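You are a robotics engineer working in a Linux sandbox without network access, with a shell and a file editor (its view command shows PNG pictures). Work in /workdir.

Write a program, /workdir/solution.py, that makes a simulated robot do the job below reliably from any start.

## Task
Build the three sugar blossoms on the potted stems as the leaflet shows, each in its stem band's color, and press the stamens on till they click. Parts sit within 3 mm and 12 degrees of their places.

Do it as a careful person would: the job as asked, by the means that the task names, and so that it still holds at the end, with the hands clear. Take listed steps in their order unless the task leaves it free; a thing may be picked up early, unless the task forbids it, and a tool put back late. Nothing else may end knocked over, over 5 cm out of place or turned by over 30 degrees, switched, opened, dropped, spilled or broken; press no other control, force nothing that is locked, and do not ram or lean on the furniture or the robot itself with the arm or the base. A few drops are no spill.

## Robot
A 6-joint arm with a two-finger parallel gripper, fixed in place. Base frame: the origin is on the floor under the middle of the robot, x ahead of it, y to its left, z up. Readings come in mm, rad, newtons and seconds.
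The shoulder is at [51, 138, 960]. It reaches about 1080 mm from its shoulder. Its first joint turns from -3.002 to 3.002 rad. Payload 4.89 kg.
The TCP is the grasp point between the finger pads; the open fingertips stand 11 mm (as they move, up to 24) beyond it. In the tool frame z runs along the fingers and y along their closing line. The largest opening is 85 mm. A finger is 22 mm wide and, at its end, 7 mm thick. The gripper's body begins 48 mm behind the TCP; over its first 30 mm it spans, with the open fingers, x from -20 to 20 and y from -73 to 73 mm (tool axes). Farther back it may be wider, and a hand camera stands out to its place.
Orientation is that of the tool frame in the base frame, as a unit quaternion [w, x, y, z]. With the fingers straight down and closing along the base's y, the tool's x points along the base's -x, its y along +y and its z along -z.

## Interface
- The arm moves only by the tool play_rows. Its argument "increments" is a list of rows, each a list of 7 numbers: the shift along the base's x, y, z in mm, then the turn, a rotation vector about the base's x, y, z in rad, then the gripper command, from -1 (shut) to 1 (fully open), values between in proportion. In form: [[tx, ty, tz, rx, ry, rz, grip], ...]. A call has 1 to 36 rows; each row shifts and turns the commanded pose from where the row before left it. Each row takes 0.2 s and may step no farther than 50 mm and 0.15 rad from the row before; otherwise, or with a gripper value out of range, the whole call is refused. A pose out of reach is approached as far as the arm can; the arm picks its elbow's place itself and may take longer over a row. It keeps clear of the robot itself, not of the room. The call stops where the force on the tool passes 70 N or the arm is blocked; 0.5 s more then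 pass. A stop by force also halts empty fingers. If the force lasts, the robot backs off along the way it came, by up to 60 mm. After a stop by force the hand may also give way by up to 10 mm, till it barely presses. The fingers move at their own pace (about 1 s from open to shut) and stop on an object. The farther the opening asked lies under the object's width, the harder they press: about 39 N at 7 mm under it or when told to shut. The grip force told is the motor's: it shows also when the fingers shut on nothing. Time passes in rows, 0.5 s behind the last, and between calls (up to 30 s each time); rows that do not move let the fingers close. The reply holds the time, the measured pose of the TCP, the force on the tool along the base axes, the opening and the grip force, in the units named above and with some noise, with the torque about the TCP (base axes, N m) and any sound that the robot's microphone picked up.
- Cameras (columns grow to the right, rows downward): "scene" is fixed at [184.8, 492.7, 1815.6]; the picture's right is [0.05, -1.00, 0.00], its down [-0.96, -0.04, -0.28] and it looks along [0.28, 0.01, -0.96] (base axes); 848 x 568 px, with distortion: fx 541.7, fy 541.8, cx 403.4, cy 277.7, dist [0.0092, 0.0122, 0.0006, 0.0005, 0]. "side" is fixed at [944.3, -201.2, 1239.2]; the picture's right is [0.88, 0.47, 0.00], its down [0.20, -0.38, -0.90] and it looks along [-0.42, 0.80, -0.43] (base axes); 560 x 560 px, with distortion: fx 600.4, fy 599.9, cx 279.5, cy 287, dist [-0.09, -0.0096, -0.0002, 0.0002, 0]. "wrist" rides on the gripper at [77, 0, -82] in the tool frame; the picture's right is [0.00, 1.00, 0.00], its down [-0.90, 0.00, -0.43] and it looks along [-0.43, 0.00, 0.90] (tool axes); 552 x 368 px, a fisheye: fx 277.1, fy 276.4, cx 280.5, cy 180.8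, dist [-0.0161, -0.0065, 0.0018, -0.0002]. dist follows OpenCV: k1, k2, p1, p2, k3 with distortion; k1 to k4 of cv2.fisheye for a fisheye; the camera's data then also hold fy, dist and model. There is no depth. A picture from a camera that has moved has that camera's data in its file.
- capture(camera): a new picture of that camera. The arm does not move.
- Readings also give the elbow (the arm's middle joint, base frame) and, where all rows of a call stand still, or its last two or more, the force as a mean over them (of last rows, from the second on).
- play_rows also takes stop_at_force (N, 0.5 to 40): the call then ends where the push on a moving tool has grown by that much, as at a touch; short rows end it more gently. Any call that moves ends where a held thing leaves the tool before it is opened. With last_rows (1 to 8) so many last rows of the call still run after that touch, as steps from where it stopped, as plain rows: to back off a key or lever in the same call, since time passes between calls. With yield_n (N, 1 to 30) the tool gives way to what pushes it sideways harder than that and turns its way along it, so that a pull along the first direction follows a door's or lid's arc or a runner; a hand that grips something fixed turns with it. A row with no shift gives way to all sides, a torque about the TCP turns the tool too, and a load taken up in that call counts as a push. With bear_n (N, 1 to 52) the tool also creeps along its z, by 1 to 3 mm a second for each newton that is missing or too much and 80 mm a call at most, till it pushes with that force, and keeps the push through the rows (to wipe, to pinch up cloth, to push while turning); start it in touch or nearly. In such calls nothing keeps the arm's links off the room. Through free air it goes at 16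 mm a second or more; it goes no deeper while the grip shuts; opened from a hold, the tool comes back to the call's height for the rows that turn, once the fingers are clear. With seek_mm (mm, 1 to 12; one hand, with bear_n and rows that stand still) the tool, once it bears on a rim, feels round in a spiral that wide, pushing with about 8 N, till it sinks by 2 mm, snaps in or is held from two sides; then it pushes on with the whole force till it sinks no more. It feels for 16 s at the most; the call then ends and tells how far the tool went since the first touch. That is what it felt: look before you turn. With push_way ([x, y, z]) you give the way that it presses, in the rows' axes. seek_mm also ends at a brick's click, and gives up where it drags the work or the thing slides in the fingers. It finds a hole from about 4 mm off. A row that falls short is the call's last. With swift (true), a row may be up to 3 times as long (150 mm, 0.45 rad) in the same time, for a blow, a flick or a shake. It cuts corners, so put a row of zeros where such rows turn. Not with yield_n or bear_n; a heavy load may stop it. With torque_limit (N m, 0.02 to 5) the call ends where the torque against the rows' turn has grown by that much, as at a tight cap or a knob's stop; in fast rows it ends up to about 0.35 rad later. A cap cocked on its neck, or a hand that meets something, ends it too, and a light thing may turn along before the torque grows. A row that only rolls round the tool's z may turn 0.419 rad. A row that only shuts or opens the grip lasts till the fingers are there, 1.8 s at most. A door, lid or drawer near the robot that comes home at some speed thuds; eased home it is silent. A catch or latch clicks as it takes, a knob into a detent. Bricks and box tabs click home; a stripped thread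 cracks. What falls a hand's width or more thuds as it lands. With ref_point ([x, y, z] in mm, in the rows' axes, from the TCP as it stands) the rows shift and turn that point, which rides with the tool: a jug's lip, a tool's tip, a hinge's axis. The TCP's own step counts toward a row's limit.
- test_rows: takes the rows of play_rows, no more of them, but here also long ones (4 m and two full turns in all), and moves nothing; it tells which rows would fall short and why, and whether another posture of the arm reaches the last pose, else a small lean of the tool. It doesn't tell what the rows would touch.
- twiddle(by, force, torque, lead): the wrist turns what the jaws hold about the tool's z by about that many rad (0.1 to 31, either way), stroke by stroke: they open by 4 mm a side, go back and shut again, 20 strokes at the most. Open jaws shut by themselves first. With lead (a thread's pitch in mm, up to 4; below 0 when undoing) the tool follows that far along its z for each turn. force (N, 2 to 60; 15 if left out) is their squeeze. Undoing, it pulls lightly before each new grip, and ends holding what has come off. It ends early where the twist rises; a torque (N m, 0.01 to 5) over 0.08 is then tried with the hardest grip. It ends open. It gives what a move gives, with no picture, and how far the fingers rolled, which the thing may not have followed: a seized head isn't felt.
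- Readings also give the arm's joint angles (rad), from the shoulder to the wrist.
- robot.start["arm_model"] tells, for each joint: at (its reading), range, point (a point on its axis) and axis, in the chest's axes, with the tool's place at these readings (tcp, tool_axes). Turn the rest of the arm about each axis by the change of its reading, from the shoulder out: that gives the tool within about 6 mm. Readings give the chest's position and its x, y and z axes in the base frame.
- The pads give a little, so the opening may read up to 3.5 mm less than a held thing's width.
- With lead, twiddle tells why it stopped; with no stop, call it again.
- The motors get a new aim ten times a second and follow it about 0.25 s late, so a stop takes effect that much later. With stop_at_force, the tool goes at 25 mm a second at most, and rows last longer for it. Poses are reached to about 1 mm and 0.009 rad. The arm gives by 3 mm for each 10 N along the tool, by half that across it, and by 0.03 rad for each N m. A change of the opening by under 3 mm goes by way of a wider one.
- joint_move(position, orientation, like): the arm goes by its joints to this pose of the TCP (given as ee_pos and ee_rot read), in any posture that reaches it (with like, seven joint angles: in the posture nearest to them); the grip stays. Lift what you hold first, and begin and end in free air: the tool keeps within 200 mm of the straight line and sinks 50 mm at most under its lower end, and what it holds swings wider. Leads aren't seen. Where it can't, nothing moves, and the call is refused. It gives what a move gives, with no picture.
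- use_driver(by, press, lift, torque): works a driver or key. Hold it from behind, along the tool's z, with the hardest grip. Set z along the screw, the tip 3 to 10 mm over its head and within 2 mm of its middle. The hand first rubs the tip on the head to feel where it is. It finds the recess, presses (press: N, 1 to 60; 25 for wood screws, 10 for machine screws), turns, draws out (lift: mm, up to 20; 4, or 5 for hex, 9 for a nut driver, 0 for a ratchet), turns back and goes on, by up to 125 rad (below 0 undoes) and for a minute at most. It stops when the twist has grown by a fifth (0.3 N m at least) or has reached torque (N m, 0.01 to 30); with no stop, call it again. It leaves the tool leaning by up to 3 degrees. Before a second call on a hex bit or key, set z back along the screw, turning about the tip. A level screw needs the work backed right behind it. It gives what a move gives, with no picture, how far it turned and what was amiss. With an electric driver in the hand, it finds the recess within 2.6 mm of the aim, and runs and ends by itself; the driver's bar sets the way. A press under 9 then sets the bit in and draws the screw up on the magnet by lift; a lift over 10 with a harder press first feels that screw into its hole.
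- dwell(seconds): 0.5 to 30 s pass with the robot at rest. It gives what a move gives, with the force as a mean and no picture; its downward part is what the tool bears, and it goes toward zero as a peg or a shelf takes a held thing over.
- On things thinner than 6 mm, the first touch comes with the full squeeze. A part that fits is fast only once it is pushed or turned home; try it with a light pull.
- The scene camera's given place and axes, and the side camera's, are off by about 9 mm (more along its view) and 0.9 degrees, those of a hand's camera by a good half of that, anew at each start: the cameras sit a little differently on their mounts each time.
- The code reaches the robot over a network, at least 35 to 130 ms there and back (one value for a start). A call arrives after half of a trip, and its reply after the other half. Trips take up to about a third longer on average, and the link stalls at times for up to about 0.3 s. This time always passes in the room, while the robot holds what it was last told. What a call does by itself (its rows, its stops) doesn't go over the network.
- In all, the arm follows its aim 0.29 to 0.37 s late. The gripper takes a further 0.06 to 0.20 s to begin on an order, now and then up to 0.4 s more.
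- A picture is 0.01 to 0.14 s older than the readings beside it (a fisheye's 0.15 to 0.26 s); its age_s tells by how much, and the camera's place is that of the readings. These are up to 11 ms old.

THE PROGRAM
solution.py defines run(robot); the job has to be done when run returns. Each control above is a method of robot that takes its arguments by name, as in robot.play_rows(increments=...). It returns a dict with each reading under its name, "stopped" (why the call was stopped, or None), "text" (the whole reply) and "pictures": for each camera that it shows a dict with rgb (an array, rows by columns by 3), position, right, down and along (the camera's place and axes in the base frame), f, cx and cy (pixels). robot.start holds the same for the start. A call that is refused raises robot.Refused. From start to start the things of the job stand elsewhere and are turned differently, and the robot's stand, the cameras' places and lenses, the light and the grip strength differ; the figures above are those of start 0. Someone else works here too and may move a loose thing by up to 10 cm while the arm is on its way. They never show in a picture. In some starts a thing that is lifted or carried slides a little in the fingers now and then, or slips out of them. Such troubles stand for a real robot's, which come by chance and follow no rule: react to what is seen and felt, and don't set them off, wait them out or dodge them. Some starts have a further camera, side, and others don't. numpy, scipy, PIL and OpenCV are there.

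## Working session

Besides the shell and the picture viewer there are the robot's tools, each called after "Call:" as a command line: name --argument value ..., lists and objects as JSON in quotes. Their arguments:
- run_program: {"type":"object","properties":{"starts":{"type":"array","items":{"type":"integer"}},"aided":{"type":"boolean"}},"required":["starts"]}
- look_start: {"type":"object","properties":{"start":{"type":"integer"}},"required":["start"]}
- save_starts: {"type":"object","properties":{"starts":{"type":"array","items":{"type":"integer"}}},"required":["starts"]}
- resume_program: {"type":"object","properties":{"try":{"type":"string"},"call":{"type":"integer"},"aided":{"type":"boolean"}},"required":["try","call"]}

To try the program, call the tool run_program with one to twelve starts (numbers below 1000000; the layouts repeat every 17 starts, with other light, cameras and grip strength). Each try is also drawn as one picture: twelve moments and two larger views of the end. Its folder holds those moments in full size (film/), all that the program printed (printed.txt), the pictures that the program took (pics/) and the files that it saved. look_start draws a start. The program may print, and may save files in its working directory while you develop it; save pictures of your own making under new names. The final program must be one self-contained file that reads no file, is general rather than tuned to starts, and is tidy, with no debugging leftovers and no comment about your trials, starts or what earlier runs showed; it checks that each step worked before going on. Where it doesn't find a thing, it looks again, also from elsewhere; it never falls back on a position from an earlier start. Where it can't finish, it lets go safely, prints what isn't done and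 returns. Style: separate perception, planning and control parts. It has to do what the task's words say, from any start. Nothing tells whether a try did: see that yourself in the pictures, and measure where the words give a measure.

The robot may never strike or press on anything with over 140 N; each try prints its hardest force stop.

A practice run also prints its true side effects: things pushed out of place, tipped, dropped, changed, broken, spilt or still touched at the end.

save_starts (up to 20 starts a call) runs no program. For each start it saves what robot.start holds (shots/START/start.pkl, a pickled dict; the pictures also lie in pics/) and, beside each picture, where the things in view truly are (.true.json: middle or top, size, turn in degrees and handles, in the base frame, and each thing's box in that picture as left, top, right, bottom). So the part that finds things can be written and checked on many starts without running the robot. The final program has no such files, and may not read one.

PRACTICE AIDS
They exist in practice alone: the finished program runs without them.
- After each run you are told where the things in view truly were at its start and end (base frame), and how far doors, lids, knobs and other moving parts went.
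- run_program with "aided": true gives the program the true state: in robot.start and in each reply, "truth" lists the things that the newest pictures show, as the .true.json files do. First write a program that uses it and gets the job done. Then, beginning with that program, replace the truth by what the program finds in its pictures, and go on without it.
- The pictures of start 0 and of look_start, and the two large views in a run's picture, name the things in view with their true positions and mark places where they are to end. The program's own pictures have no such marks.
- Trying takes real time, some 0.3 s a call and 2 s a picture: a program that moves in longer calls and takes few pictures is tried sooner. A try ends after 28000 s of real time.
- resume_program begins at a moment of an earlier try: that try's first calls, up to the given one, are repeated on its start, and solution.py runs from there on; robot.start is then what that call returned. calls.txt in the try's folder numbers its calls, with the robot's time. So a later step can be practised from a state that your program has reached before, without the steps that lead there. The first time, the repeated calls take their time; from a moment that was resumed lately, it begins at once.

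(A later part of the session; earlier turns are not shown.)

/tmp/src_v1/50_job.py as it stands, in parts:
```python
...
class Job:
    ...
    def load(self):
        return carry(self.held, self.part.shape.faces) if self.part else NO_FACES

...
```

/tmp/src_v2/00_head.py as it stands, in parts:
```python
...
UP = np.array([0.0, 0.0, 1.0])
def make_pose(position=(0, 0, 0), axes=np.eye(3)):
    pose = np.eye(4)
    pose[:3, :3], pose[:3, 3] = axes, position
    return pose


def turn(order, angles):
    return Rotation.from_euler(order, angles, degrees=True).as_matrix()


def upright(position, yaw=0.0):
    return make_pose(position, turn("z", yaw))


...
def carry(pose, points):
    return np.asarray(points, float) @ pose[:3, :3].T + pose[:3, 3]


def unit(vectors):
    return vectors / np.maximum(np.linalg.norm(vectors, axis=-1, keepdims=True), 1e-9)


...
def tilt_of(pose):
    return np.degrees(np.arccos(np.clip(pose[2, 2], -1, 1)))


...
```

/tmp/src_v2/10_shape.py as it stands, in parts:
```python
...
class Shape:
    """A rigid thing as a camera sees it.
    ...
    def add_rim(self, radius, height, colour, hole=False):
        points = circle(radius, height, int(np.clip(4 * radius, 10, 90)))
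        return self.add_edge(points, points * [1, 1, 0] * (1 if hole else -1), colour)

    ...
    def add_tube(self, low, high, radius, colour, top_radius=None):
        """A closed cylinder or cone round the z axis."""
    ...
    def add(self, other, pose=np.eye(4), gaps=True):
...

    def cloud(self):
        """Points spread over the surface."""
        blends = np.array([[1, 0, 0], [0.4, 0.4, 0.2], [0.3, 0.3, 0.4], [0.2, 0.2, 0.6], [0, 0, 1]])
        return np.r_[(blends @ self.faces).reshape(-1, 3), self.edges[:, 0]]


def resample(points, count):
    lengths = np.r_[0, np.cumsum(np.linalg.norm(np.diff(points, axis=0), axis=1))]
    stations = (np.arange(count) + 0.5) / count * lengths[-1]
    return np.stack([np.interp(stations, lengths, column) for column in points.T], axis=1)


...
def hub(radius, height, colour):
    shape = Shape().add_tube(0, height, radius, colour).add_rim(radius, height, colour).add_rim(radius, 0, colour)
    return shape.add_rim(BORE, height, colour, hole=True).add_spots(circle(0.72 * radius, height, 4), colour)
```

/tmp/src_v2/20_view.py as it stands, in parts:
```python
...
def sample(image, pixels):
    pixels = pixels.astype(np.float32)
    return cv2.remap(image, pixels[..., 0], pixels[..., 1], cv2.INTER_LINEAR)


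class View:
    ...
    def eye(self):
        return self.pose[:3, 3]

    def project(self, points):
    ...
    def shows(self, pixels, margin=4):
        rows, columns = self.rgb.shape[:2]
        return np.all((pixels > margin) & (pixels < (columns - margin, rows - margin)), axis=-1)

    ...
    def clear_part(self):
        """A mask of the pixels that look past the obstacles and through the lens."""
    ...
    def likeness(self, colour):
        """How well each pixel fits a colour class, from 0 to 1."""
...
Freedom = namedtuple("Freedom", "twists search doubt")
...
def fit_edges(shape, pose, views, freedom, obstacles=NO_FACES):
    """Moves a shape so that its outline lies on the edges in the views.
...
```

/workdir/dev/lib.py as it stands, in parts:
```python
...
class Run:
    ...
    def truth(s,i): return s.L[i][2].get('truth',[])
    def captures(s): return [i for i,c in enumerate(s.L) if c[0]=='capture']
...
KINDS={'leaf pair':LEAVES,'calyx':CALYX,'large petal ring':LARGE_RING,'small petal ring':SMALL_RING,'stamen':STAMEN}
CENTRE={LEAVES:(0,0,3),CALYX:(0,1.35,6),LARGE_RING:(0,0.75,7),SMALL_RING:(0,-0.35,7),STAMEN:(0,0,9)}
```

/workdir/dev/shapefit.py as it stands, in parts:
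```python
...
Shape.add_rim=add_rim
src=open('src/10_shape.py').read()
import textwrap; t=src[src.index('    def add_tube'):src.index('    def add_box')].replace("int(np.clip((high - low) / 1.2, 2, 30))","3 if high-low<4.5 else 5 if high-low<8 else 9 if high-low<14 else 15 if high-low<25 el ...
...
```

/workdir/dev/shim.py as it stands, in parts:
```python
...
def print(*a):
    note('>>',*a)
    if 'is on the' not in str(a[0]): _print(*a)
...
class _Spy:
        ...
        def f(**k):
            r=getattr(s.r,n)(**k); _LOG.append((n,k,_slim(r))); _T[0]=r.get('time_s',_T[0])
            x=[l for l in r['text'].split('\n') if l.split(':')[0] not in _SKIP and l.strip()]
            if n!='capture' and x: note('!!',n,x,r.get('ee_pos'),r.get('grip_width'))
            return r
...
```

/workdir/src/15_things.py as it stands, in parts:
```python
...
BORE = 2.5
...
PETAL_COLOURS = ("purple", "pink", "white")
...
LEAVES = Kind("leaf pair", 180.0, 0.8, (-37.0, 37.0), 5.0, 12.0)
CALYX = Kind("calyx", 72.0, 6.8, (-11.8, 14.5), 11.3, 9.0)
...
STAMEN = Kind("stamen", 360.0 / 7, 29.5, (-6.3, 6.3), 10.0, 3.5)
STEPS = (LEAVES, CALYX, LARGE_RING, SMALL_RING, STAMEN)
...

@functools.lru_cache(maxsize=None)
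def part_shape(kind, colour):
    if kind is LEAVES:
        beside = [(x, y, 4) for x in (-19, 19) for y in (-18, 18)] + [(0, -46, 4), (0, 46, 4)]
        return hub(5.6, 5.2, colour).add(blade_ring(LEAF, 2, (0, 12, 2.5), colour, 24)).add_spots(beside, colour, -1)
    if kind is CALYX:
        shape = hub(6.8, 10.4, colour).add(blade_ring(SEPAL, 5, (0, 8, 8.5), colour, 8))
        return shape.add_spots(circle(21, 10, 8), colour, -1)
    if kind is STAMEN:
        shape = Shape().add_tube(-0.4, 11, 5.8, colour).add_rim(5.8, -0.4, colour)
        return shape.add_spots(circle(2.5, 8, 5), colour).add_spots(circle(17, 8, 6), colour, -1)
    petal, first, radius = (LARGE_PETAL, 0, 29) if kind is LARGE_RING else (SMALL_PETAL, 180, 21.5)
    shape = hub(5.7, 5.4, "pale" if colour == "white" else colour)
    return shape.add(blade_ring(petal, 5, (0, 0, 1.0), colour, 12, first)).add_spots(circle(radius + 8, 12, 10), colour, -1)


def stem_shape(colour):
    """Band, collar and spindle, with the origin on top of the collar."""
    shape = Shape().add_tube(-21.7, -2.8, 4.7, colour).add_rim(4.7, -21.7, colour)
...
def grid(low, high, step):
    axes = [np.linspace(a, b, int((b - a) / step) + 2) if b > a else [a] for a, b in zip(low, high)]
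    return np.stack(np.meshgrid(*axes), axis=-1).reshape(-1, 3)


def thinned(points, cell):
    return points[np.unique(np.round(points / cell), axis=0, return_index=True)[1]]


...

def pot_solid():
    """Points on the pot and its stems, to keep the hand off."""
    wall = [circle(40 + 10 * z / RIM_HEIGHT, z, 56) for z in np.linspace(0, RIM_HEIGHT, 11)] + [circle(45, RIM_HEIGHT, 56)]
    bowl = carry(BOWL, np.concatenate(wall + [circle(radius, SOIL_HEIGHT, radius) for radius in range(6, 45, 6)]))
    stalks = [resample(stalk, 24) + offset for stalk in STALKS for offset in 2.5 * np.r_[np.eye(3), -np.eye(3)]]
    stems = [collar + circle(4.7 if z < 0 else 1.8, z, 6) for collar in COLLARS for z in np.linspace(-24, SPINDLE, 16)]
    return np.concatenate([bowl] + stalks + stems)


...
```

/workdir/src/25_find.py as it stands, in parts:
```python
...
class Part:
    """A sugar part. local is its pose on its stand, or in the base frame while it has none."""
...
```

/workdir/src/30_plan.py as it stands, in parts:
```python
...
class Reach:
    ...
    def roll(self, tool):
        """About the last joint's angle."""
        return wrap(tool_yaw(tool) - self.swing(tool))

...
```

View /tmp/d2.png

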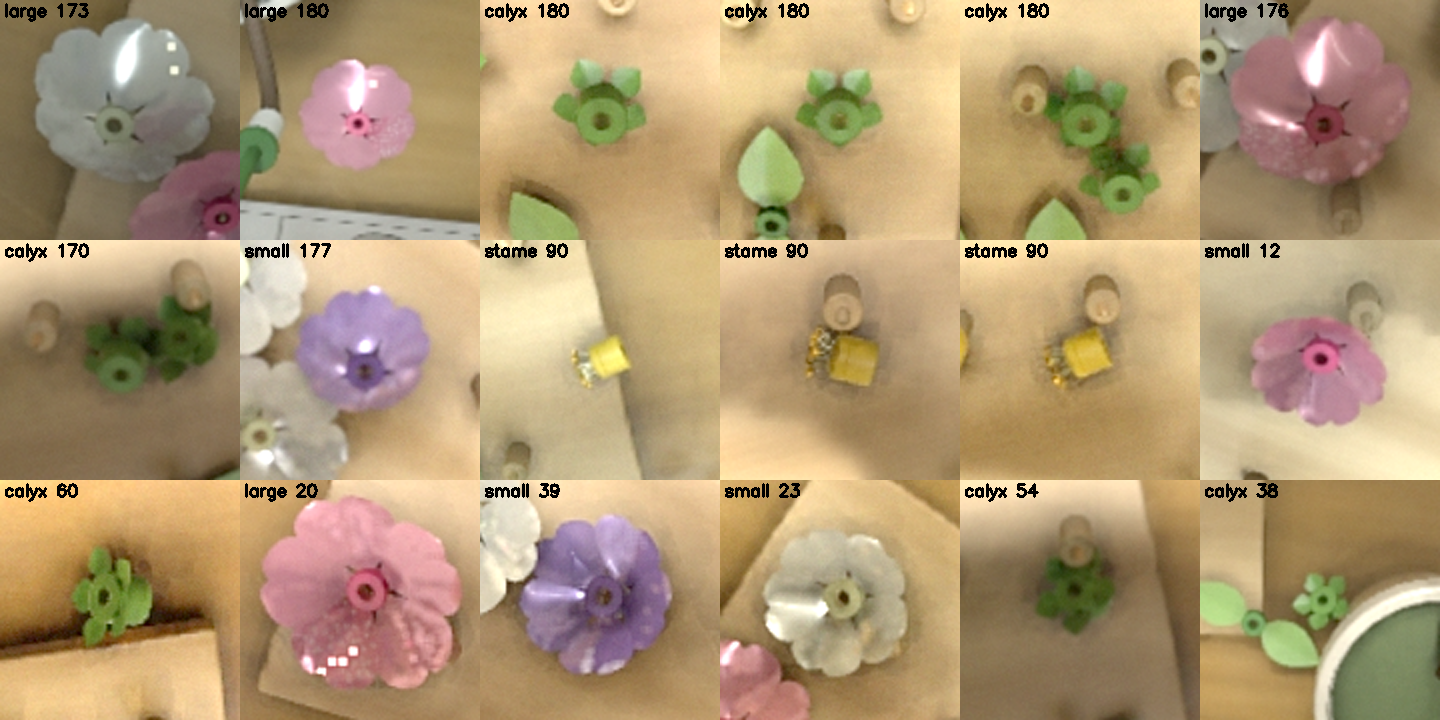

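```bash
cd /workdir && python - <<'E'
p='src/10_shape.py'; s=open(p).read()
a=s.index('    def cloud(self):'); b=s.index('def resample(')
s=s[:a]+'''    def cloud(self, cell):
        """Points about cell mm apart all over the faces, and those of the edges."""
        points = [self.edges[:, 0]]
        for face in self.faces:
            count = int(np.linalg.norm(face - np.roll(face, 1, axis=0), axis=1).max() / cell * 1.5) + 1
            shares = np.array([(i, j, count - i - j) for i in range(count + 1) for j in range(count + 1 - i)]) / count
            points.append(shares @ face)
        points = np.concatenate(points[1:])
        return np.r_[points[np.unique(np.round(points / cell), axis=0, return_index=True)[1]], self.edges[:, 0]]


'''+s[b:]
s=s.replace('''        points = [self.edges[:, 0]]
        for face''','''        points = []
        for face''').replace("np.concatenate(points[1:])","np.concatenate(points)")
s=s.replace('''    return shape.add_rim(BORE, height, colour, hole=True).add_spots''','''    shape.add_rim(BORE, height, colour, hole=True).add_rim(BORE, 0, colour, hole=True)
    return shape.add_spots''')
open(p,'w').write(s)
p='src/15_things.py'; s=open(p).read()
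a=s.index('def thinned('); b=s.index('def pot_solid')
s=s[:a]+'''@functools.lru_cache(maxsize=None)
def part_solid(kind, cell=3.0):
    shape = Shape().add(part_shape(kind, "green"))
    if kind is STAMEN:
        shape.add_tube(15.5, 17.5, 5.8, "yellow")
    return shape.cloud(cell)


def middle_of(kind):
    points = part_solid(kind)
    return np.array([0, 0, (points[:, 2].min() + points[:, 2].max()) / 2])


def radius_of(kind):
    return np.linalg.norm(part_solid(kind) - middle_of(kind), axis=1).max()


'''+s[b:]
s=s.replace('''.add_rim(5.8, -0.4, colour)
''','''.add_rim(5.8, -0.4, colour).add_rim(2, -0.4, colour, hole=True)
''')
open(p,'w').write(s)
E
cat > src/27_loose.py <<'E'


def paint(view, points, width):
    """A mask of the pixels round the points; width is in mm."""
    mask = np.zeros(view.rgb.shape[:2], np.float32)
    pixels = view.project(points)
    seen = view.shows(pixels, 0)
    if not seen.any():
        return mask
    mask[pixels[seen, 1].astype(int), pixels[seen, 0].astype(int)] = 1
    size = int(width * view.focal[0] / np.median(np.linalg.norm(points[seen] - view.eye, axis=1))) // 2 * 2 + 3
    return cv2.dilate(mask, np.ones((size, size)))


def unexplained(view, colour, known):
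    """A mask of the pixels that show neither the hand nor one of the known (colour, points) of this colour."""
    mask = view.clear_part()
    for other, points in known:
        if other == colour:
            mask = mask * (1 - paint(view, points, 4))
    return mask


def colour_in_space(views, colour, known, points, blur):
    """How well all the views that see each point agree that it has the colour, and how many see it."""
    total, count = 0, 0
    for view in views:
        sigma = blur * view.focal[0] / np.linalg.norm(points.reshape(-1, 3).mean(axis=0) - view.eye)
        image = cv2.GaussianBlur(view.likeness(colour) * unexplained(view, colour, known), (0, 0), sigma)
        pixels = view.project(points)
        seen = view.shows(pixels) * sample(view.clear_part(), pixels)
        total, count = total + seen * np.log(sample(image, pixels) + 0.06), count + seen
    return np.maximum(np.exp(total / np.maximum(count, 1e-3)) - 0.06, 0) * (count > 0.5), count


def spot_loose(part, views, known, earlier_views, earlier_known, centre, radius):
    """Places round the centre that show the part's colour and did not at first, the likeliest first."""
    blur = min(radius_of(part.kind) / 3, 6)
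    plane = grid(centre - (radius, radius, 0), centre + (radius, radius, 0), 4)
    points = plane + np.r_[6:40:8, 46:200:12][:, None, None] * UP
    now, count = colour_in_space(views, part.colour, known, points, blur)
    before, _ = colour_in_space(earlier_views, part.colour, earlier_known, points, blur)
    scores, points = ((now - before) * np.clip(count - 1, 0, 1.5)).ravel(), points.reshape(-1, 3)
    places = []
    while len(places) < 4 and scores.max() > 0.08:
        places.append(points[np.argmax(scores)])
        note("candidate", part, scores.max(), places[-1])
        scores[np.linalg.norm((points - places[-1]) * (1, 1, 0.4), axis=1) < 12 + radius_of(part.kind)] = 0
    return places


def all_attitudes(kind):
    """Turns that cover every way that a part may lie."""
    spins = [0] if kind is STAMEN else np.arange(0, kind.period, 18)
    return [turn("ZYZ", [way, tilt, spin - way]) for tilt in np.linspace(0, 180, 9) for spin in spins
            for way in np.linspace(0, 360, int(15 * np.sin(np.radians(tilt))) + 1, endpoint=False)]


def match_silhouettes(part, views, known, place):
    """For each attitude, the pose near a place in which the part best covers its colour, with a score up to 1."""
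    size = radius_of(part.kind)
    cell, reach = size / 14, 0.6 * size + 6
    body = part_solid(part.kind, round(cell * 0.8, 1)) - middle_of(part.kind)
    shifts = grid(-reach * np.ones(3), reach * np.ones(3), cell)
    slack = int(1.8 * reach / cell) + 1
    patches = []
    for view in views:
        across = unit(np.cross(place - view.eye, view.pose[:3, 0]))
        axes = np.array([across, unit(np.cross(place - view.eye, across))])
        pixels = view.project(place + cell * np.mgrid[-slack - 15:slack + 16, -slack - 15:slack + 16].transpose(1, 2, 0) @ axes)
        worth = (np.minimum(2 * view.likeness(part.colour), 1) - 0.4) * unexplained(view, part.colour, known)
        patches.append((axes, sample(worth, pixels), tuple(np.round(shifts @ axes.T / cell + slack).astype(int).T)))
    matches = []
    for attitude in all_attitudes(part.kind):
        total, area = 0, 0
        for axes, patch, cells in patches:
            mask = np.zeros((31, 31), np.float32)
            mask[tuple(np.round(body @ (axes @ attitude).T / cell + 15).astype(int).T)] = 1
            total, area = total + cv2.matchTemplate(patch, mask, cv2.TM_CCORR)[cells], area + mask.sum()
        pose = make_pose(place + shifts[np.argmax(total)] - attitude @ middle_of(part.kind), attitude)
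        matches.append((total.max(), total.max() / (0.6 * area), pose))
    return [match[1:] for match in sorted(matches, key=lambda match: -match[0])]


def fit_loose(part, views, known, place):
    """The pose of a part that lies anyhow near a place, or None if the views do not show it there."""
    starts = []
    for cover, pose in match_silhouettes(part, views, known, place):
        alike = [other for _, other in starts if other[:3, 2] @ pose[:3, 2] > 0.6]
        if len(alike) < 5 and len(starts) < 16:
            starts.append((cover, pose))
    fits = []
    for cover, pose in starts:
        turns = pose[:3, :3].T[:2 if part.kind is STAMEN else 3]
        twists = np.r_[np.eye(6)[:3], np.c_[np.cross(turns, -pose[:3, :3] @ middle_of(part.kind)), turns]]
        search = np.r_[1.5, 1.5, 2.5, 0.2, 0.2, 0.17][:len(twists)]
        for share in (1, 0.4):
            fit = fit_edges(part.shape, pose, views, Freedom(twists, share * search, 2 * search))
            pose = fit.pose
        fits.append((fit.score + 0.3 * cover, cover, fit))
    _, cover, fit = max(fits, key=lambda entry: entry[0])
    note("loose", part, "cover", cover, "edge", fit.score, carry(fit.pose, middle_of(part.kind)), tilt_of(fit.pose),
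         sorted({(round(tilt_of(f.pose) / 10) * 10, round(float(w), 2)) for w, _, f in fits}, key=lambda x: -x[1])[:5])
    return fit.pose if fit.score > 0.17 and cover > 0.3 else None
E
cat > dev/looselib.py <<'E'
exec(open('/workdir/dev/lib.py').read())
D=pickle.load(open('/workdir/dev/drops.pkl','rb')); K={k.name:k for k in STEPS}; _runs={}
def getrun(n):
    if n not in _runs: _runs.clear(); _runs[n]=Run(n); R=_runs[n]; R.cast=np.array(_re.findall(r'cast \[(.*?)\]',R.notes)[-1].split(),float)
    return _runs[n]
def vws(R,a,b):
    vs=[R.view(i) for i in R.captures() if a<=i<b]
    for v in vs: v.cast=R.cast
    return vs
def known_at(R,a,b,c=None):
    out={}
    for i in [i for i in R.captures() if a<=i<b]:
        for t in R.truth(i):
            if t['name'] in KINDS and (c is None or np.linalg.norm(t['centre']-c)>5): out[t['name'],tuple(np.round(np.array(t['centre'])/8))]=t
    res=[]
    for t in out.values():
        k=KINDS[t['name']]; T=make_pose(t['centre'],turn('ZY',[t['yaw'],t['tilt']]))@upright(-np.array(CENTRE[k],float))
        for col in (['green'] if k in(LEAVES,CALYX) else ['yellow'] if k is STAMEN else PETAL_COLOURS): res.append((col,carry(T,part_solid(k))))
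    return res
E
cat > /tmp/l1.py <<'E'
exec(open('/workdir/dev/looselib.py').read())
last=[]
def note(*a): last[:]=a
res=[]; part_i=int(sys.argv[1])
for j,d in enumerate(D):
    if (j*2)//len(D)!=part_i: continue
    R=getrun(d['run']); vs=vws(R,d['n1'],d['n2']); part=Part(K[d['kind']],d['colour'],None,None); t=time.time()
    if len(vs)<2: print(j,'few views'); continue
    rng=np.random.default_rng(j); pose=fit_loose(part,vs,known_at(R,d['n1'],d['n2'],d['c']),d['c']+rng.normal(size=3)*[2,2,4])
    e=last[6]-d['c']; bad=pose is None or np.linalg.norm(e)>2.6 or abs(last[7]-d['tilt'])>7
    res.append((j,pose,last[3],last[5],time.time()-t))
    if bad: print(j,d['colour'],d['kind'],d['tilt'],'-> %.0f'%last[7],'cover %.2f edge %.2f'%(last[3],last[5]),e.round(1),last[8])
print('n',len(res),'cover',np.percentile([r[2] for r in res],[0,10,50]),'edge',np.percentile([r[3] for r in res],[0,10,50]),'time',np.mean([r[4] for r in res]))
pickle.dump(res,open('/tmp/loose%d.pkl'%part_i,'wb'))
E
export OMP_NUM_THREADS=1 OPENBLAS_NUM_THREADS=1; (python /tmp/l1.py 0 > /tmp/o0.txt 2>&1 &  python /tmp/l1.py 1 > /tmp/o1.txt 2>&1; wait); cat /tmp/o0.txt /tmp/o1.txt | cut -c1-200
```

```text
10 yellow stamen 90 -> 67 cover 0.66 edge 0.44 [ 0.4 -0.6  0.9] [(70, 0.63), (90, 0.62), (40, 0.6), (20, 0.57), (100, 0.5)]
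28 white large ring 176 -> 130 cover -0.01 edge 0.20 [ 21.  -28.2 -21.5] [(130, 0.19), (120, 0.12), (120, 0.1), (90, 0.1), (60, 0.09)]
n 35 cover [-0.01  0.61  0.79] edge [0.2  0.39 0.48] time 1.6727839265550886
37 green calyx 54 -> 53 cover 0.18 edge 0.17 [-1.4 -0.3 -2.1] [(50, 0.23), (50, 0.22), (100, 0.14), (60, 0.14), (120, 0.12)]
49 green calyx 38 -> 39 cover 0.64 edge 0.36 [-2.4  1.6  0.8] [(40, 0.55), (40, 0.54), (50, 0.41), (40, 0.41), (160, 0.38)]
51 white large ring 30 -> 114 cover -0.00 edge 0.12 [-24.9  15.5 -19.4] [(110, 0.12), (110, 0.1), (70, 0.1), (50, 0.1), (100, 0.09)]
55 yellow stamen 90 -> 71 cover 0.80 edge 0.46 [-0.7  1.9  3.5] [(70, 0.7), (60, 0.67), (50, 0.63), (90, 0.63), (90, 0.62)]
62 white large ring 176 -> 68 cover -0.01 edge 0.08 [20.8 13.2 -1.7] [(70, 0.08), (90, 0.07), (40, 0.07), (90, 0.06), (80, 0.06)]
66 yellow stamen 90 -> 26 cover 0.75 edge 0.36 [-6.5  2.2  2.8] [(30, 0.58), (80, 0.57), (80, 0.56), (60, 0.55), (90, 0.53)]
67 yellow stamen 0 -> 10 cover 0.74 edge 0.50 [-2.6 -0.2 -0.7] [(10, 0.72), (10, 0.71), (10, 0.68), (0, 0.67), (10, 0.66)]
n 34 cover [-0.01  0.52  0.76] edge [0.08 0.28 0.37] time 1.62650746457717
```

```bash
cd /workdir; wc -l src/*.py; cat src/00_head.py src/10_shape.py src/15_things.py
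```

```text
   87 src/00_head.py
  121 src/10_shape.py
  144 src/15_things.py
  239 src/20_view.py
  290 src/25_find.py
  104 src/27_loose.py
  248 src/30_plan.py
  156 src/40_arm.py
  277 src/50_job.py
 1666 total
"""Builds three sugar blossoms on the stems of a pot.

Lengths are in mm, forces in N and angles in degrees unless a name says otherwise.
Poses are 4 x 4 matrices in the robot's base frame.
"""
import copy
import functools
import itertools
import re
from collections import namedtuple

import cv2
import numpy as np
from scipy.optimize import least_squares
from scipy.spatial.distance import cdist
from scipy.spatial.transform import Rotation

# ======================================================================================
# Geometry
# ======================================================================================

UP = np.array([0.0, 0.0, 1.0])


def make_pose(position=(0, 0, 0), axes=np.eye(3)):
    pose = np.eye(4)
    pose[:3, :3], pose[:3, 3] = axes, position
    return pose


def turn(order, angles):
    return Rotation.from_euler(order, angles, degrees=True).as_matrix()


def upright(position, yaw=0.0):
    return make_pose(position, turn("z", yaw))


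def shifted(pose, shift):
    return make_pose(pose[:3, 3] + shift, pose[:3, :3])


def twisted(pose, twist):
    """The pose after a shift (mm) and a turn (rad) about its own origin, in outer axes."""
    return make_pose(pose[:3, 3] + twist[:3], Rotation.from_rotvec(twist[3:]).as_matrix() @ pose[:3, :3])


def twist_between(start, end):
    return np.r_[end[:3, 3] - start[:3, 3], Rotation.from_matrix(end[:3, :3] @ start[:3, :3].T).as_rotvec()]


def inverse(pose):
    return make_pose(-pose[:3, :3].T @ pose[:3, 3], pose[:3, :3].T)


def carry(pose, points):
    return np.asarray(points, float) @ pose[:3, :3].T + pose[:3, 3]


def unit(vectors):
    return vectors / np.maximum(np.linalg.norm(vectors, axis=-1, keepdims=True), 1e-9)


def wrap(angle, period=360.0):
    return (angle + period / 2) % period - period / 2


def bearing(vector):
    return np.degrees(np.arctan2(vector[1], vector[0]))


def heading(angle):
    return turn("z", angle)[:, 0]


def yaw_of(pose):
    return bearing(pose[:3, 0])


def tilt_of(pose):
    return np.degrees(np.arccos(np.clip(pose[2, 2], -1, 1)))


def circle(radius, height, count):
    angles = 2 * np.pi * (np.arange(count) + 0.5) / count
    return np.c_[radius * np.cos(angles), radius * np.sin(angles), np.full(count, float(height))]


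# ======================================================================================
# Models of the things
# ======================================================================================

class Shape:
    """A rigid thing as a camera sees it.

    It has sharp edges, round sides, faces that hide what is behind them, spots that show its colour
    and gaps beside it that do not.
    """

    def __init__(self):
        self.edges = np.zeros((0, 3, 3))    # point, step along the edge, way into the surface
        self.sides = np.zeros((0, 3, 3))    # point on the axis, step along it, (radius, 0, 0)
        self.spots = np.zeros((0, 4))       # point, +1 for a spot or -1 for a gap
        self.faces = np.zeros((0, 3, 3))
        self.edge_colours, self.side_colours, self.spot_colours = [], [], []

    def add_edge(self, points, inward, colour):
        edges = np.stack([points, np.gradient(points, axis=0), unit(inward)], axis=1)
        self.edges = np.r_[self.edges, edges]
        self.edge_colours += [colour] * len(points)
        return self

    def add_rim(self, radius, height, colour, hole=False):
        points = circle(radius, height, int(np.clip(4 * radius, 10, 90)))
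        return self.add_edge(points, points * [1, 1, 0] * (1 if hole else -1), colour)

    def add_strip(self, left, right):
        faces = np.r_[np.stack([left[:-1], left[1:], right[1:]], axis=1),
                      np.stack([left[:-1], right[:-1], right[1:]], axis=1)]
        areas = np.linalg.norm(np.cross(faces[:, 1] - faces[:, 0], faces[:, 2] - faces[:, 0]), axis=1)
        self.faces = np.r_[self.faces, faces[areas > 1e-6]]
        return self

    def add_spots(self, points, colour, sign=1):
        self.spots = np.r_[self.spots, np.c_[points, np.full(len(points), sign)]]
        self.spot_colours += [colour] * len(points)
        return self

    def add_tube(self, low, high, radius, colour, top_radius=None):
        """A closed cylinder or cone round the z axis."""
        top_radius = radius if top_radius is None else top_radius
        count = int(np.clip((high - low) / 1.2, 2, 30))
        share = (np.arange(count) + 0.5) / count
        sides = np.zeros((count, 3, 3))
        sides[:, 0, 2], sides[:, 1, 2] = low + share * (high - low), (high - low) / count
        sides[:, 2, 0] = radius + share * (top_radius - radius)
        self.sides = np.r_[self.sides, sides]
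        self.side_colours += [colour] * count
        corners = 8 if radius < 20 else 20
        rings = [circle(r, z, corners)[np.arange(corners + 1) % corners]
                 for r, z in ((0, low), (radius, low), (top_radius, high), (0, high))]
        for lower, upper in zip(rings, rings[1:]):
            self.add_strip(lower, upper)
        return self

    def add_box(self, low, high):
        loop = np.array([[low[0], low[1]], [high[0], low[1]], [high[0], high[1]], [low[0], high[1]], [low[0], low[1]]])
        bottom, top = np.c_[loop, np.full(5, low[2])], np.c_[loop, np.full(5, high[2])]
        return self.add_strip(bottom, top).add_strip(top[:2], top[3:1:-1]).add_strip(bottom[:2], bottom[3:1:-1])

    def add(self, other, pose=np.eye(4), gaps=True):
        axes = pose[:3, :3].T
        edges, sides = other.edges @ axes, other.sides.copy()
        edges[:, 0] += pose[:3, 3]
        sides[:, 0], sides[:, 1] = carry(pose, sides[:, 0]), sides[:, 1] @ axes
        self.edges, self.sides = np.r_[self.edges, edges], np.r_[self.sides, sides]
        self.faces = np.r_[self.faces, carry(pose, other.faces)]
        kept = (other.spots[:, 3] > 0) | gaps
        self.spots = np.r_[self.spots, np.c_[carry(pose, other.spots[kept, :3]), other.spots[kept, 3]]]
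        self.edge_colours += other.edge_colours
        self.side_colours += other.side_colours
        self.spot_colours += list(itertools.compress(other.spot_colours, kept))
        return self

    def outline(self, eye):
        """Edges and silhouettes for a camera at eye (the shape's frame), with their colours."""
        centre, step, radius = self.sides[:, 0], self.sides[:, 1], self.sides[:, 2, :1]
        across = unit(np.cross(step, centre - eye))
        flanks = [np.stack([centre + way * radius * across, step, -way * across], axis=1) for way in (1, -1)]
        return np.concatenate([self.edges] + flanks), np.array(self.edge_colours + 2 * self.side_colours)

    def cloud(self, cell):
        """Points about cell mm apart all over the faces, and those of the edges."""
        points = []
        for face in self.faces:
            count = int(np.linalg.norm(face - np.roll(face, 1, axis=0), axis=1).max() / cell * 1.5) + 1
            shares = np.array([(i, j, count - i - j) for i in range(count + 1) for j in range(count + 1 - i)]) / count
            points.append(shares @ face)
        points = np.concatenate(points)
        return np.r_[points[np.unique(np.round(points / cell), axis=0, return_index=True)[1]], self.edges[:, 0]]


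def resample(points, count):
    lengths = np.r_[0, np.cumsum(np.linalg.norm(np.diff(points, axis=0), axis=1))]
    stations = (np.arange(count) + 0.5) / count * lengths[-1]
    return np.stack([np.interp(stations, lengths, column) for column in points.T], axis=1)


def blade_ring(half_outline, count, root, colour, samples, first=0.0):
    """count leaves round the z axis; half_outline is the right half of the one that points along y."""
    right = np.array(half_outline, float)
    blade = Shape()
    for half in (right, right * [-1, 1, 1]):
        points = resample(half, samples)
        blade.add_edge(points, (points * [0, 1, 1] + root) / 2 - points, colour)
        blade.add_strip(half, np.broadcast_to(root, half.shape))
        blade.add_spots(0.65 * resample(half, samples // 6) + 0.35 * np.array(root), colour)
    shape = Shape()
    for index in range(count):
        shape.add(blade, upright((0, 0, 0), first + 360 / count * index))
    return shape


def hub(radius, height, colour):
    shape = Shape().add_tube(0, height, radius, colour).add_rim(radius, height, colour).add_rim(radius, 0, colour)
    shape.add_rim(BORE, height, colour, hole=True).add_rim(BORE, 0, colour, hole=True)
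    return shape.add_spots(circle(0.72 * radius, height, 4), colour)


DESK_HEIGHT = 750.0
POST_HEIGHT = 25.0          # the parts wait on pins, this far above the desk
BORE = 2.5
SPINDLE = 37.0              # from a stem's collar to its tip
COLLARS = np.array([[76.1, 0.0, 144.2], [0.0, 20.0, 164.2], [-76.1, 0.0, 134.2]])     # in the pot's frame
BOWL = upright((0, 4, 0))
RIM_HEIGHT, SOIL_HEIGHT = 64.7, 60.0
STALKS = np.array([[(10, 2, 60), (34, 0, 81), (53, 0, 93), (68, 0, 104), (76, 0, 118)],
                   [(0, 8, 60), (0, 8, 94), (0, 13, 113), (0, 17, 132), (0, 19, 141)],
                   [(-10, 3, 60), (-34, 0, 78), (-54, 0, 88), (-70, 0, 97), (-76, 0, 109)]], float)
BOARD_BOX = np.array([(-134.0, -74.0, 0.0), (134.0, 91.0, 8.5)])
LEAFLET_SIZE = (420.0, 300.0)
PETAL_COLOURS = ("purple", "pink", "white")

LEAF = [(2.2, 5.3, 1.5), (6.0, 8.0, 2.5), (9.0, 12.0, 3.5), (10.6, 18.0, 4.3), (9.4, 24.0, 4.6),
        (6.1, 30.0, 4.8), (2.9, 34.0, 4.9), (0.0, 37.3, 5.1)]
SEPAL = [(2.3, 6.5, 8.8), (3.7, 7.5, 9.6), (4.7, 9.5, 10.5), (3.7, 11.5, 10.9), (2.2, 13.0, 11.1), (0.0, 14.4, 11.3)]
LARGE_PETAL = [(14.2, 19.6, 10.6), (13.6, 21.7, 11.0), (12.6, 23.8, 11.7), (11.2, 25.3, 12.1), (9.6, 26.4, 12.4),
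               (7.9, 27.5, 12.7), (6.0, 28.3, 12.8), (4.0, 28.6, 12.8), (2.0, 28.2, 12.4), (0.0, 27.3, 12.0)]
SMALL_PETAL = [(10.8, 14.8, 10.9), (10.3, 16.6, 11.8), (9.6, 18.0, 12.5), (8.4, 19.0, 12.8), (7.2, 19.8, 13.1),
               (5.9, 20.5, 13.3), (4.5, 21.0, 13.4), (3.0, 21.0, 13.2), (1.4, 20.7, 12.8), (0.0, 20.2, 12.3)]

# A part's frame has its origin under the hub. Built as the leaflet shows, its axes are the pot's.
# period: its symmetry; seat: its height above the collar. It is gripped along its y: span is its
# extent there, level the height at which the pads touch and depth how far the fingertips pass that.
Kind = namedtuple("Kind", "name period seat span level depth")
LEAVES = Kind("leaf pair", 180.0, 0.8, (-37.0, 37.0), 5.0, 12.0)
CALYX = Kind("calyx", 72.0, 6.8, (-11.8, 14.5), 11.3, 9.0)
LARGE_RING = Kind("large ring", 72.0, 17.5, (-26.7, 28.2), 12.8, 12.0)
SMALL_RING = Kind("small ring", 72.0, 23.5, (-20.6, 19.9), 13.3, 8.0)
STAMEN = Kind("stamen", 360.0 / 7, 29.5, (-6.3, 6.3), 10.0, 3.5)
STEPS = (LEAVES, CALYX, LARGE_RING, SMALL_RING, STAMEN)

# The pins of the two boards: kind, x, y.
BOARDS = {
    "board of greens": [(LEAVES, x, 42) for x in (-90, 0, 90)] + [(CALYX, x, -42) for x in (-112.5, -67.5, -22.5)]
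                       + [(STAMEN, x, -42) for x in (22.5, 67.5, 112.5)],
    "board of petals": [(LARGE_RING, x, 42) for x in (-90, 0, 90)] + [(SMALL_RING, x, -42) for x in (-90, 0, 90)],
}


@functools.lru_cache(maxsize=None)
def part_shape(kind, colour):
    if kind is LEAVES:
        beside = [(x, y, 4) for x in (-19, 19) for y in (-18, 18)] + [(0, -46, 4), (0, 46, 4)]
        return hub(5.6, 5.2, colour).add(blade_ring(LEAF, 2, (0, 12, 2.5), colour, 24)).add_spots(beside, colour, -1)
    if kind is CALYX:
        shape = hub(6.8, 10.4, colour).add(blade_ring(SEPAL, 5, (0, 8, 8.5), colour, 8))
        return shape.add_spots(circle(21, 10, 8), colour, -1)
    if kind is STAMEN:
        shape = Shape().add_tube(-0.4, 11, 5.8, colour).add_rim(5.8, -0.4, colour).add_rim(2, -0.4, colour, hole=True)
        return shape.add_spots(circle(2.5, 8, 5), colour).add_spots(circle(17, 8, 6), colour, -1)
    petal, first, radius = (LARGE_PETAL, 0, 29) if kind is LARGE_RING else (SMALL_PETAL, 180, 21.5)
    shape = hub(5.7, 5.4, "pale" if colour == "white" else colour)
    return shape.add(blade_ring(petal, 5, (0, 0, 1.0), colour, 12, first)).add_spots(circle(radius + 8, 12, 10), colour, -1)


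def stem_shape(colour):
    """Band, collar and spindle, with the origin on top of the collar."""
    shape = Shape().add_tube(-21.7, -2.8, 4.7, colour).add_rim(4.7, -21.7, colour)
    shape.add_tube(-2.8, 0, 5.7, "green").add_rim(5.7, 0, "green").add_rim(5.7, -2.8, "green")
    shape.add_tube(0, 33, 1.75, "green").add_tube(33, 36, 1.75, "green", 1.1).add_rim(1.1, 36, "green")
    shape.add_spots([(0, 0, z) for z in (-20, -17, -14, -11)], colour)
    return shape.add_spots([(0, 0, z) for z in (-1, 6, 14, 22, 30)], "green")


def bowl_shape():
    shape = Shape().add_rim(50, RIM_HEIGHT, "white").add_rim(45, RIM_HEIGHT, "white", hole=True)
    shape.add_strip(circle(38, 0, 20), circle(49, RIM_HEIGHT - 1, 20))
    shape.add_spots(np.r_[circle(15, SOIL_HEIGHT, 4), circle(31, SOIL_HEIGHT, 10)], "soil")
    shape.add_spots(circle(47.5, RIM_HEIGHT, 10), "white").add_spots(circle(64, SOIL_HEIGHT, 10), "soil", -1)
    return shape.add_spots(circle(28, SOIL_HEIGHT, 5), "white", -1)


def pot_shape(colours):
    shape = Shape().add(bowl_shape(), BOWL)
    for collar, colour in zip(COLLARS, colours):
        shape.add(stem_shape(colour), upright(collar))
    return shape


def grid(low, high, step):
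    axes = [np.linspace(a, b, int((b - a) / step) + 2) if b > a else [a] for a, b in zip(low, high)]
    return np.stack(np.meshgrid(*axes), axis=-1).reshape(-1, 3)


@functools.lru_cache(maxsize=None)
def part_solid(kind, cell=3.0):
    shape = Shape().add(part_shape(kind, "green"))
    if kind is STAMEN:
        shape.add_tube(15.5, 17.5, 5.8, "yellow")
    return shape.cloud(cell)


def middle_of(kind):
    points = part_solid(kind)
    return np.array([0, 0, (points[:, 2].min() + points[:, 2].max()) / 2])


def radius_of(kind):
    return np.linalg.norm(part_solid(kind) - middle_of(kind), axis=1).max()


def pot_solid():
    """Points on the pot and its stems, to keep the hand off."""
    wall = [circle(40 + 10 * z / RIM_HEIGHT, z, 56) for z in np.linspace(0, RIM_HEIGHT, 11)] + [circle(45, RIM_HEIGHT, 56)]
    bowl = carry(BOWL, np.concatenate(wall + [circle(radius, SOIL_HEIGHT, radius) for radius in range(6, 45, 6)]))
    stalks = [resample(stalk, 24) + offset for stalk in STALKS for offset in 2.5 * np.r_[np.eye(3), -np.eye(3)]]
    stems = [collar + circle(4.7 if z < 0 else 1.8, z, 6) for collar in COLLARS for z in np.linspace(-24, SPINDLE, 16)]
    return np.concatenate([bowl] + stalks + stems)


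def board_solid(pins):
    top = grid((*BOARD_BOX[0, :2], BOARD_BOX[1, 2]), BOARD_BOX[1], 7)
    posts = [circle(4.5 if z <= POST_HEIGHT else 1.5, z, 6) + (x, y, 0) for _, x, y in pins for z in (13, 19, 25, 29)]
    return np.concatenate([top] + posts)


def finger_reach(opening):
    """How far the fingertips stand beyond the TCP."""
    return np.sqrt(57.0 ** 2 - (opening / 2 - 5.5) ** 2) - 33.0


def finger_boxes(opening):
    """Both fingers as boxes (low corner, high corner) in the tool's frame."""
    inner, tip = opening / 2, finger_reach(opening)
    side = np.array([[(-11, inner, tip - 38), (11, inner + 7.5, tip)],
                     [(-8, inner + 1, tip - 50), (8, inner + 14, tip - 9)],
                     [(-14, min(inner, 14), tip - 100), (14, inner + 28, tip - 44)]])
    return np.r_[side, np.sort(side * [1, -1, 1], axis=1)]


# Palm, wrist and camera.
HAND_BOXES = np.array([[(-20, -73, -78), (20, 73, -48)], [(-45, -55, -250), (45, 55, -78)],
                       [(40, -24, -130), (104, 24, -72)]], float)


def finger_faces(opening):
    shape = Shape()
    for low, high in finger_boxes(opening):
        shape.add_box(low, high)
    return shape.faces
```

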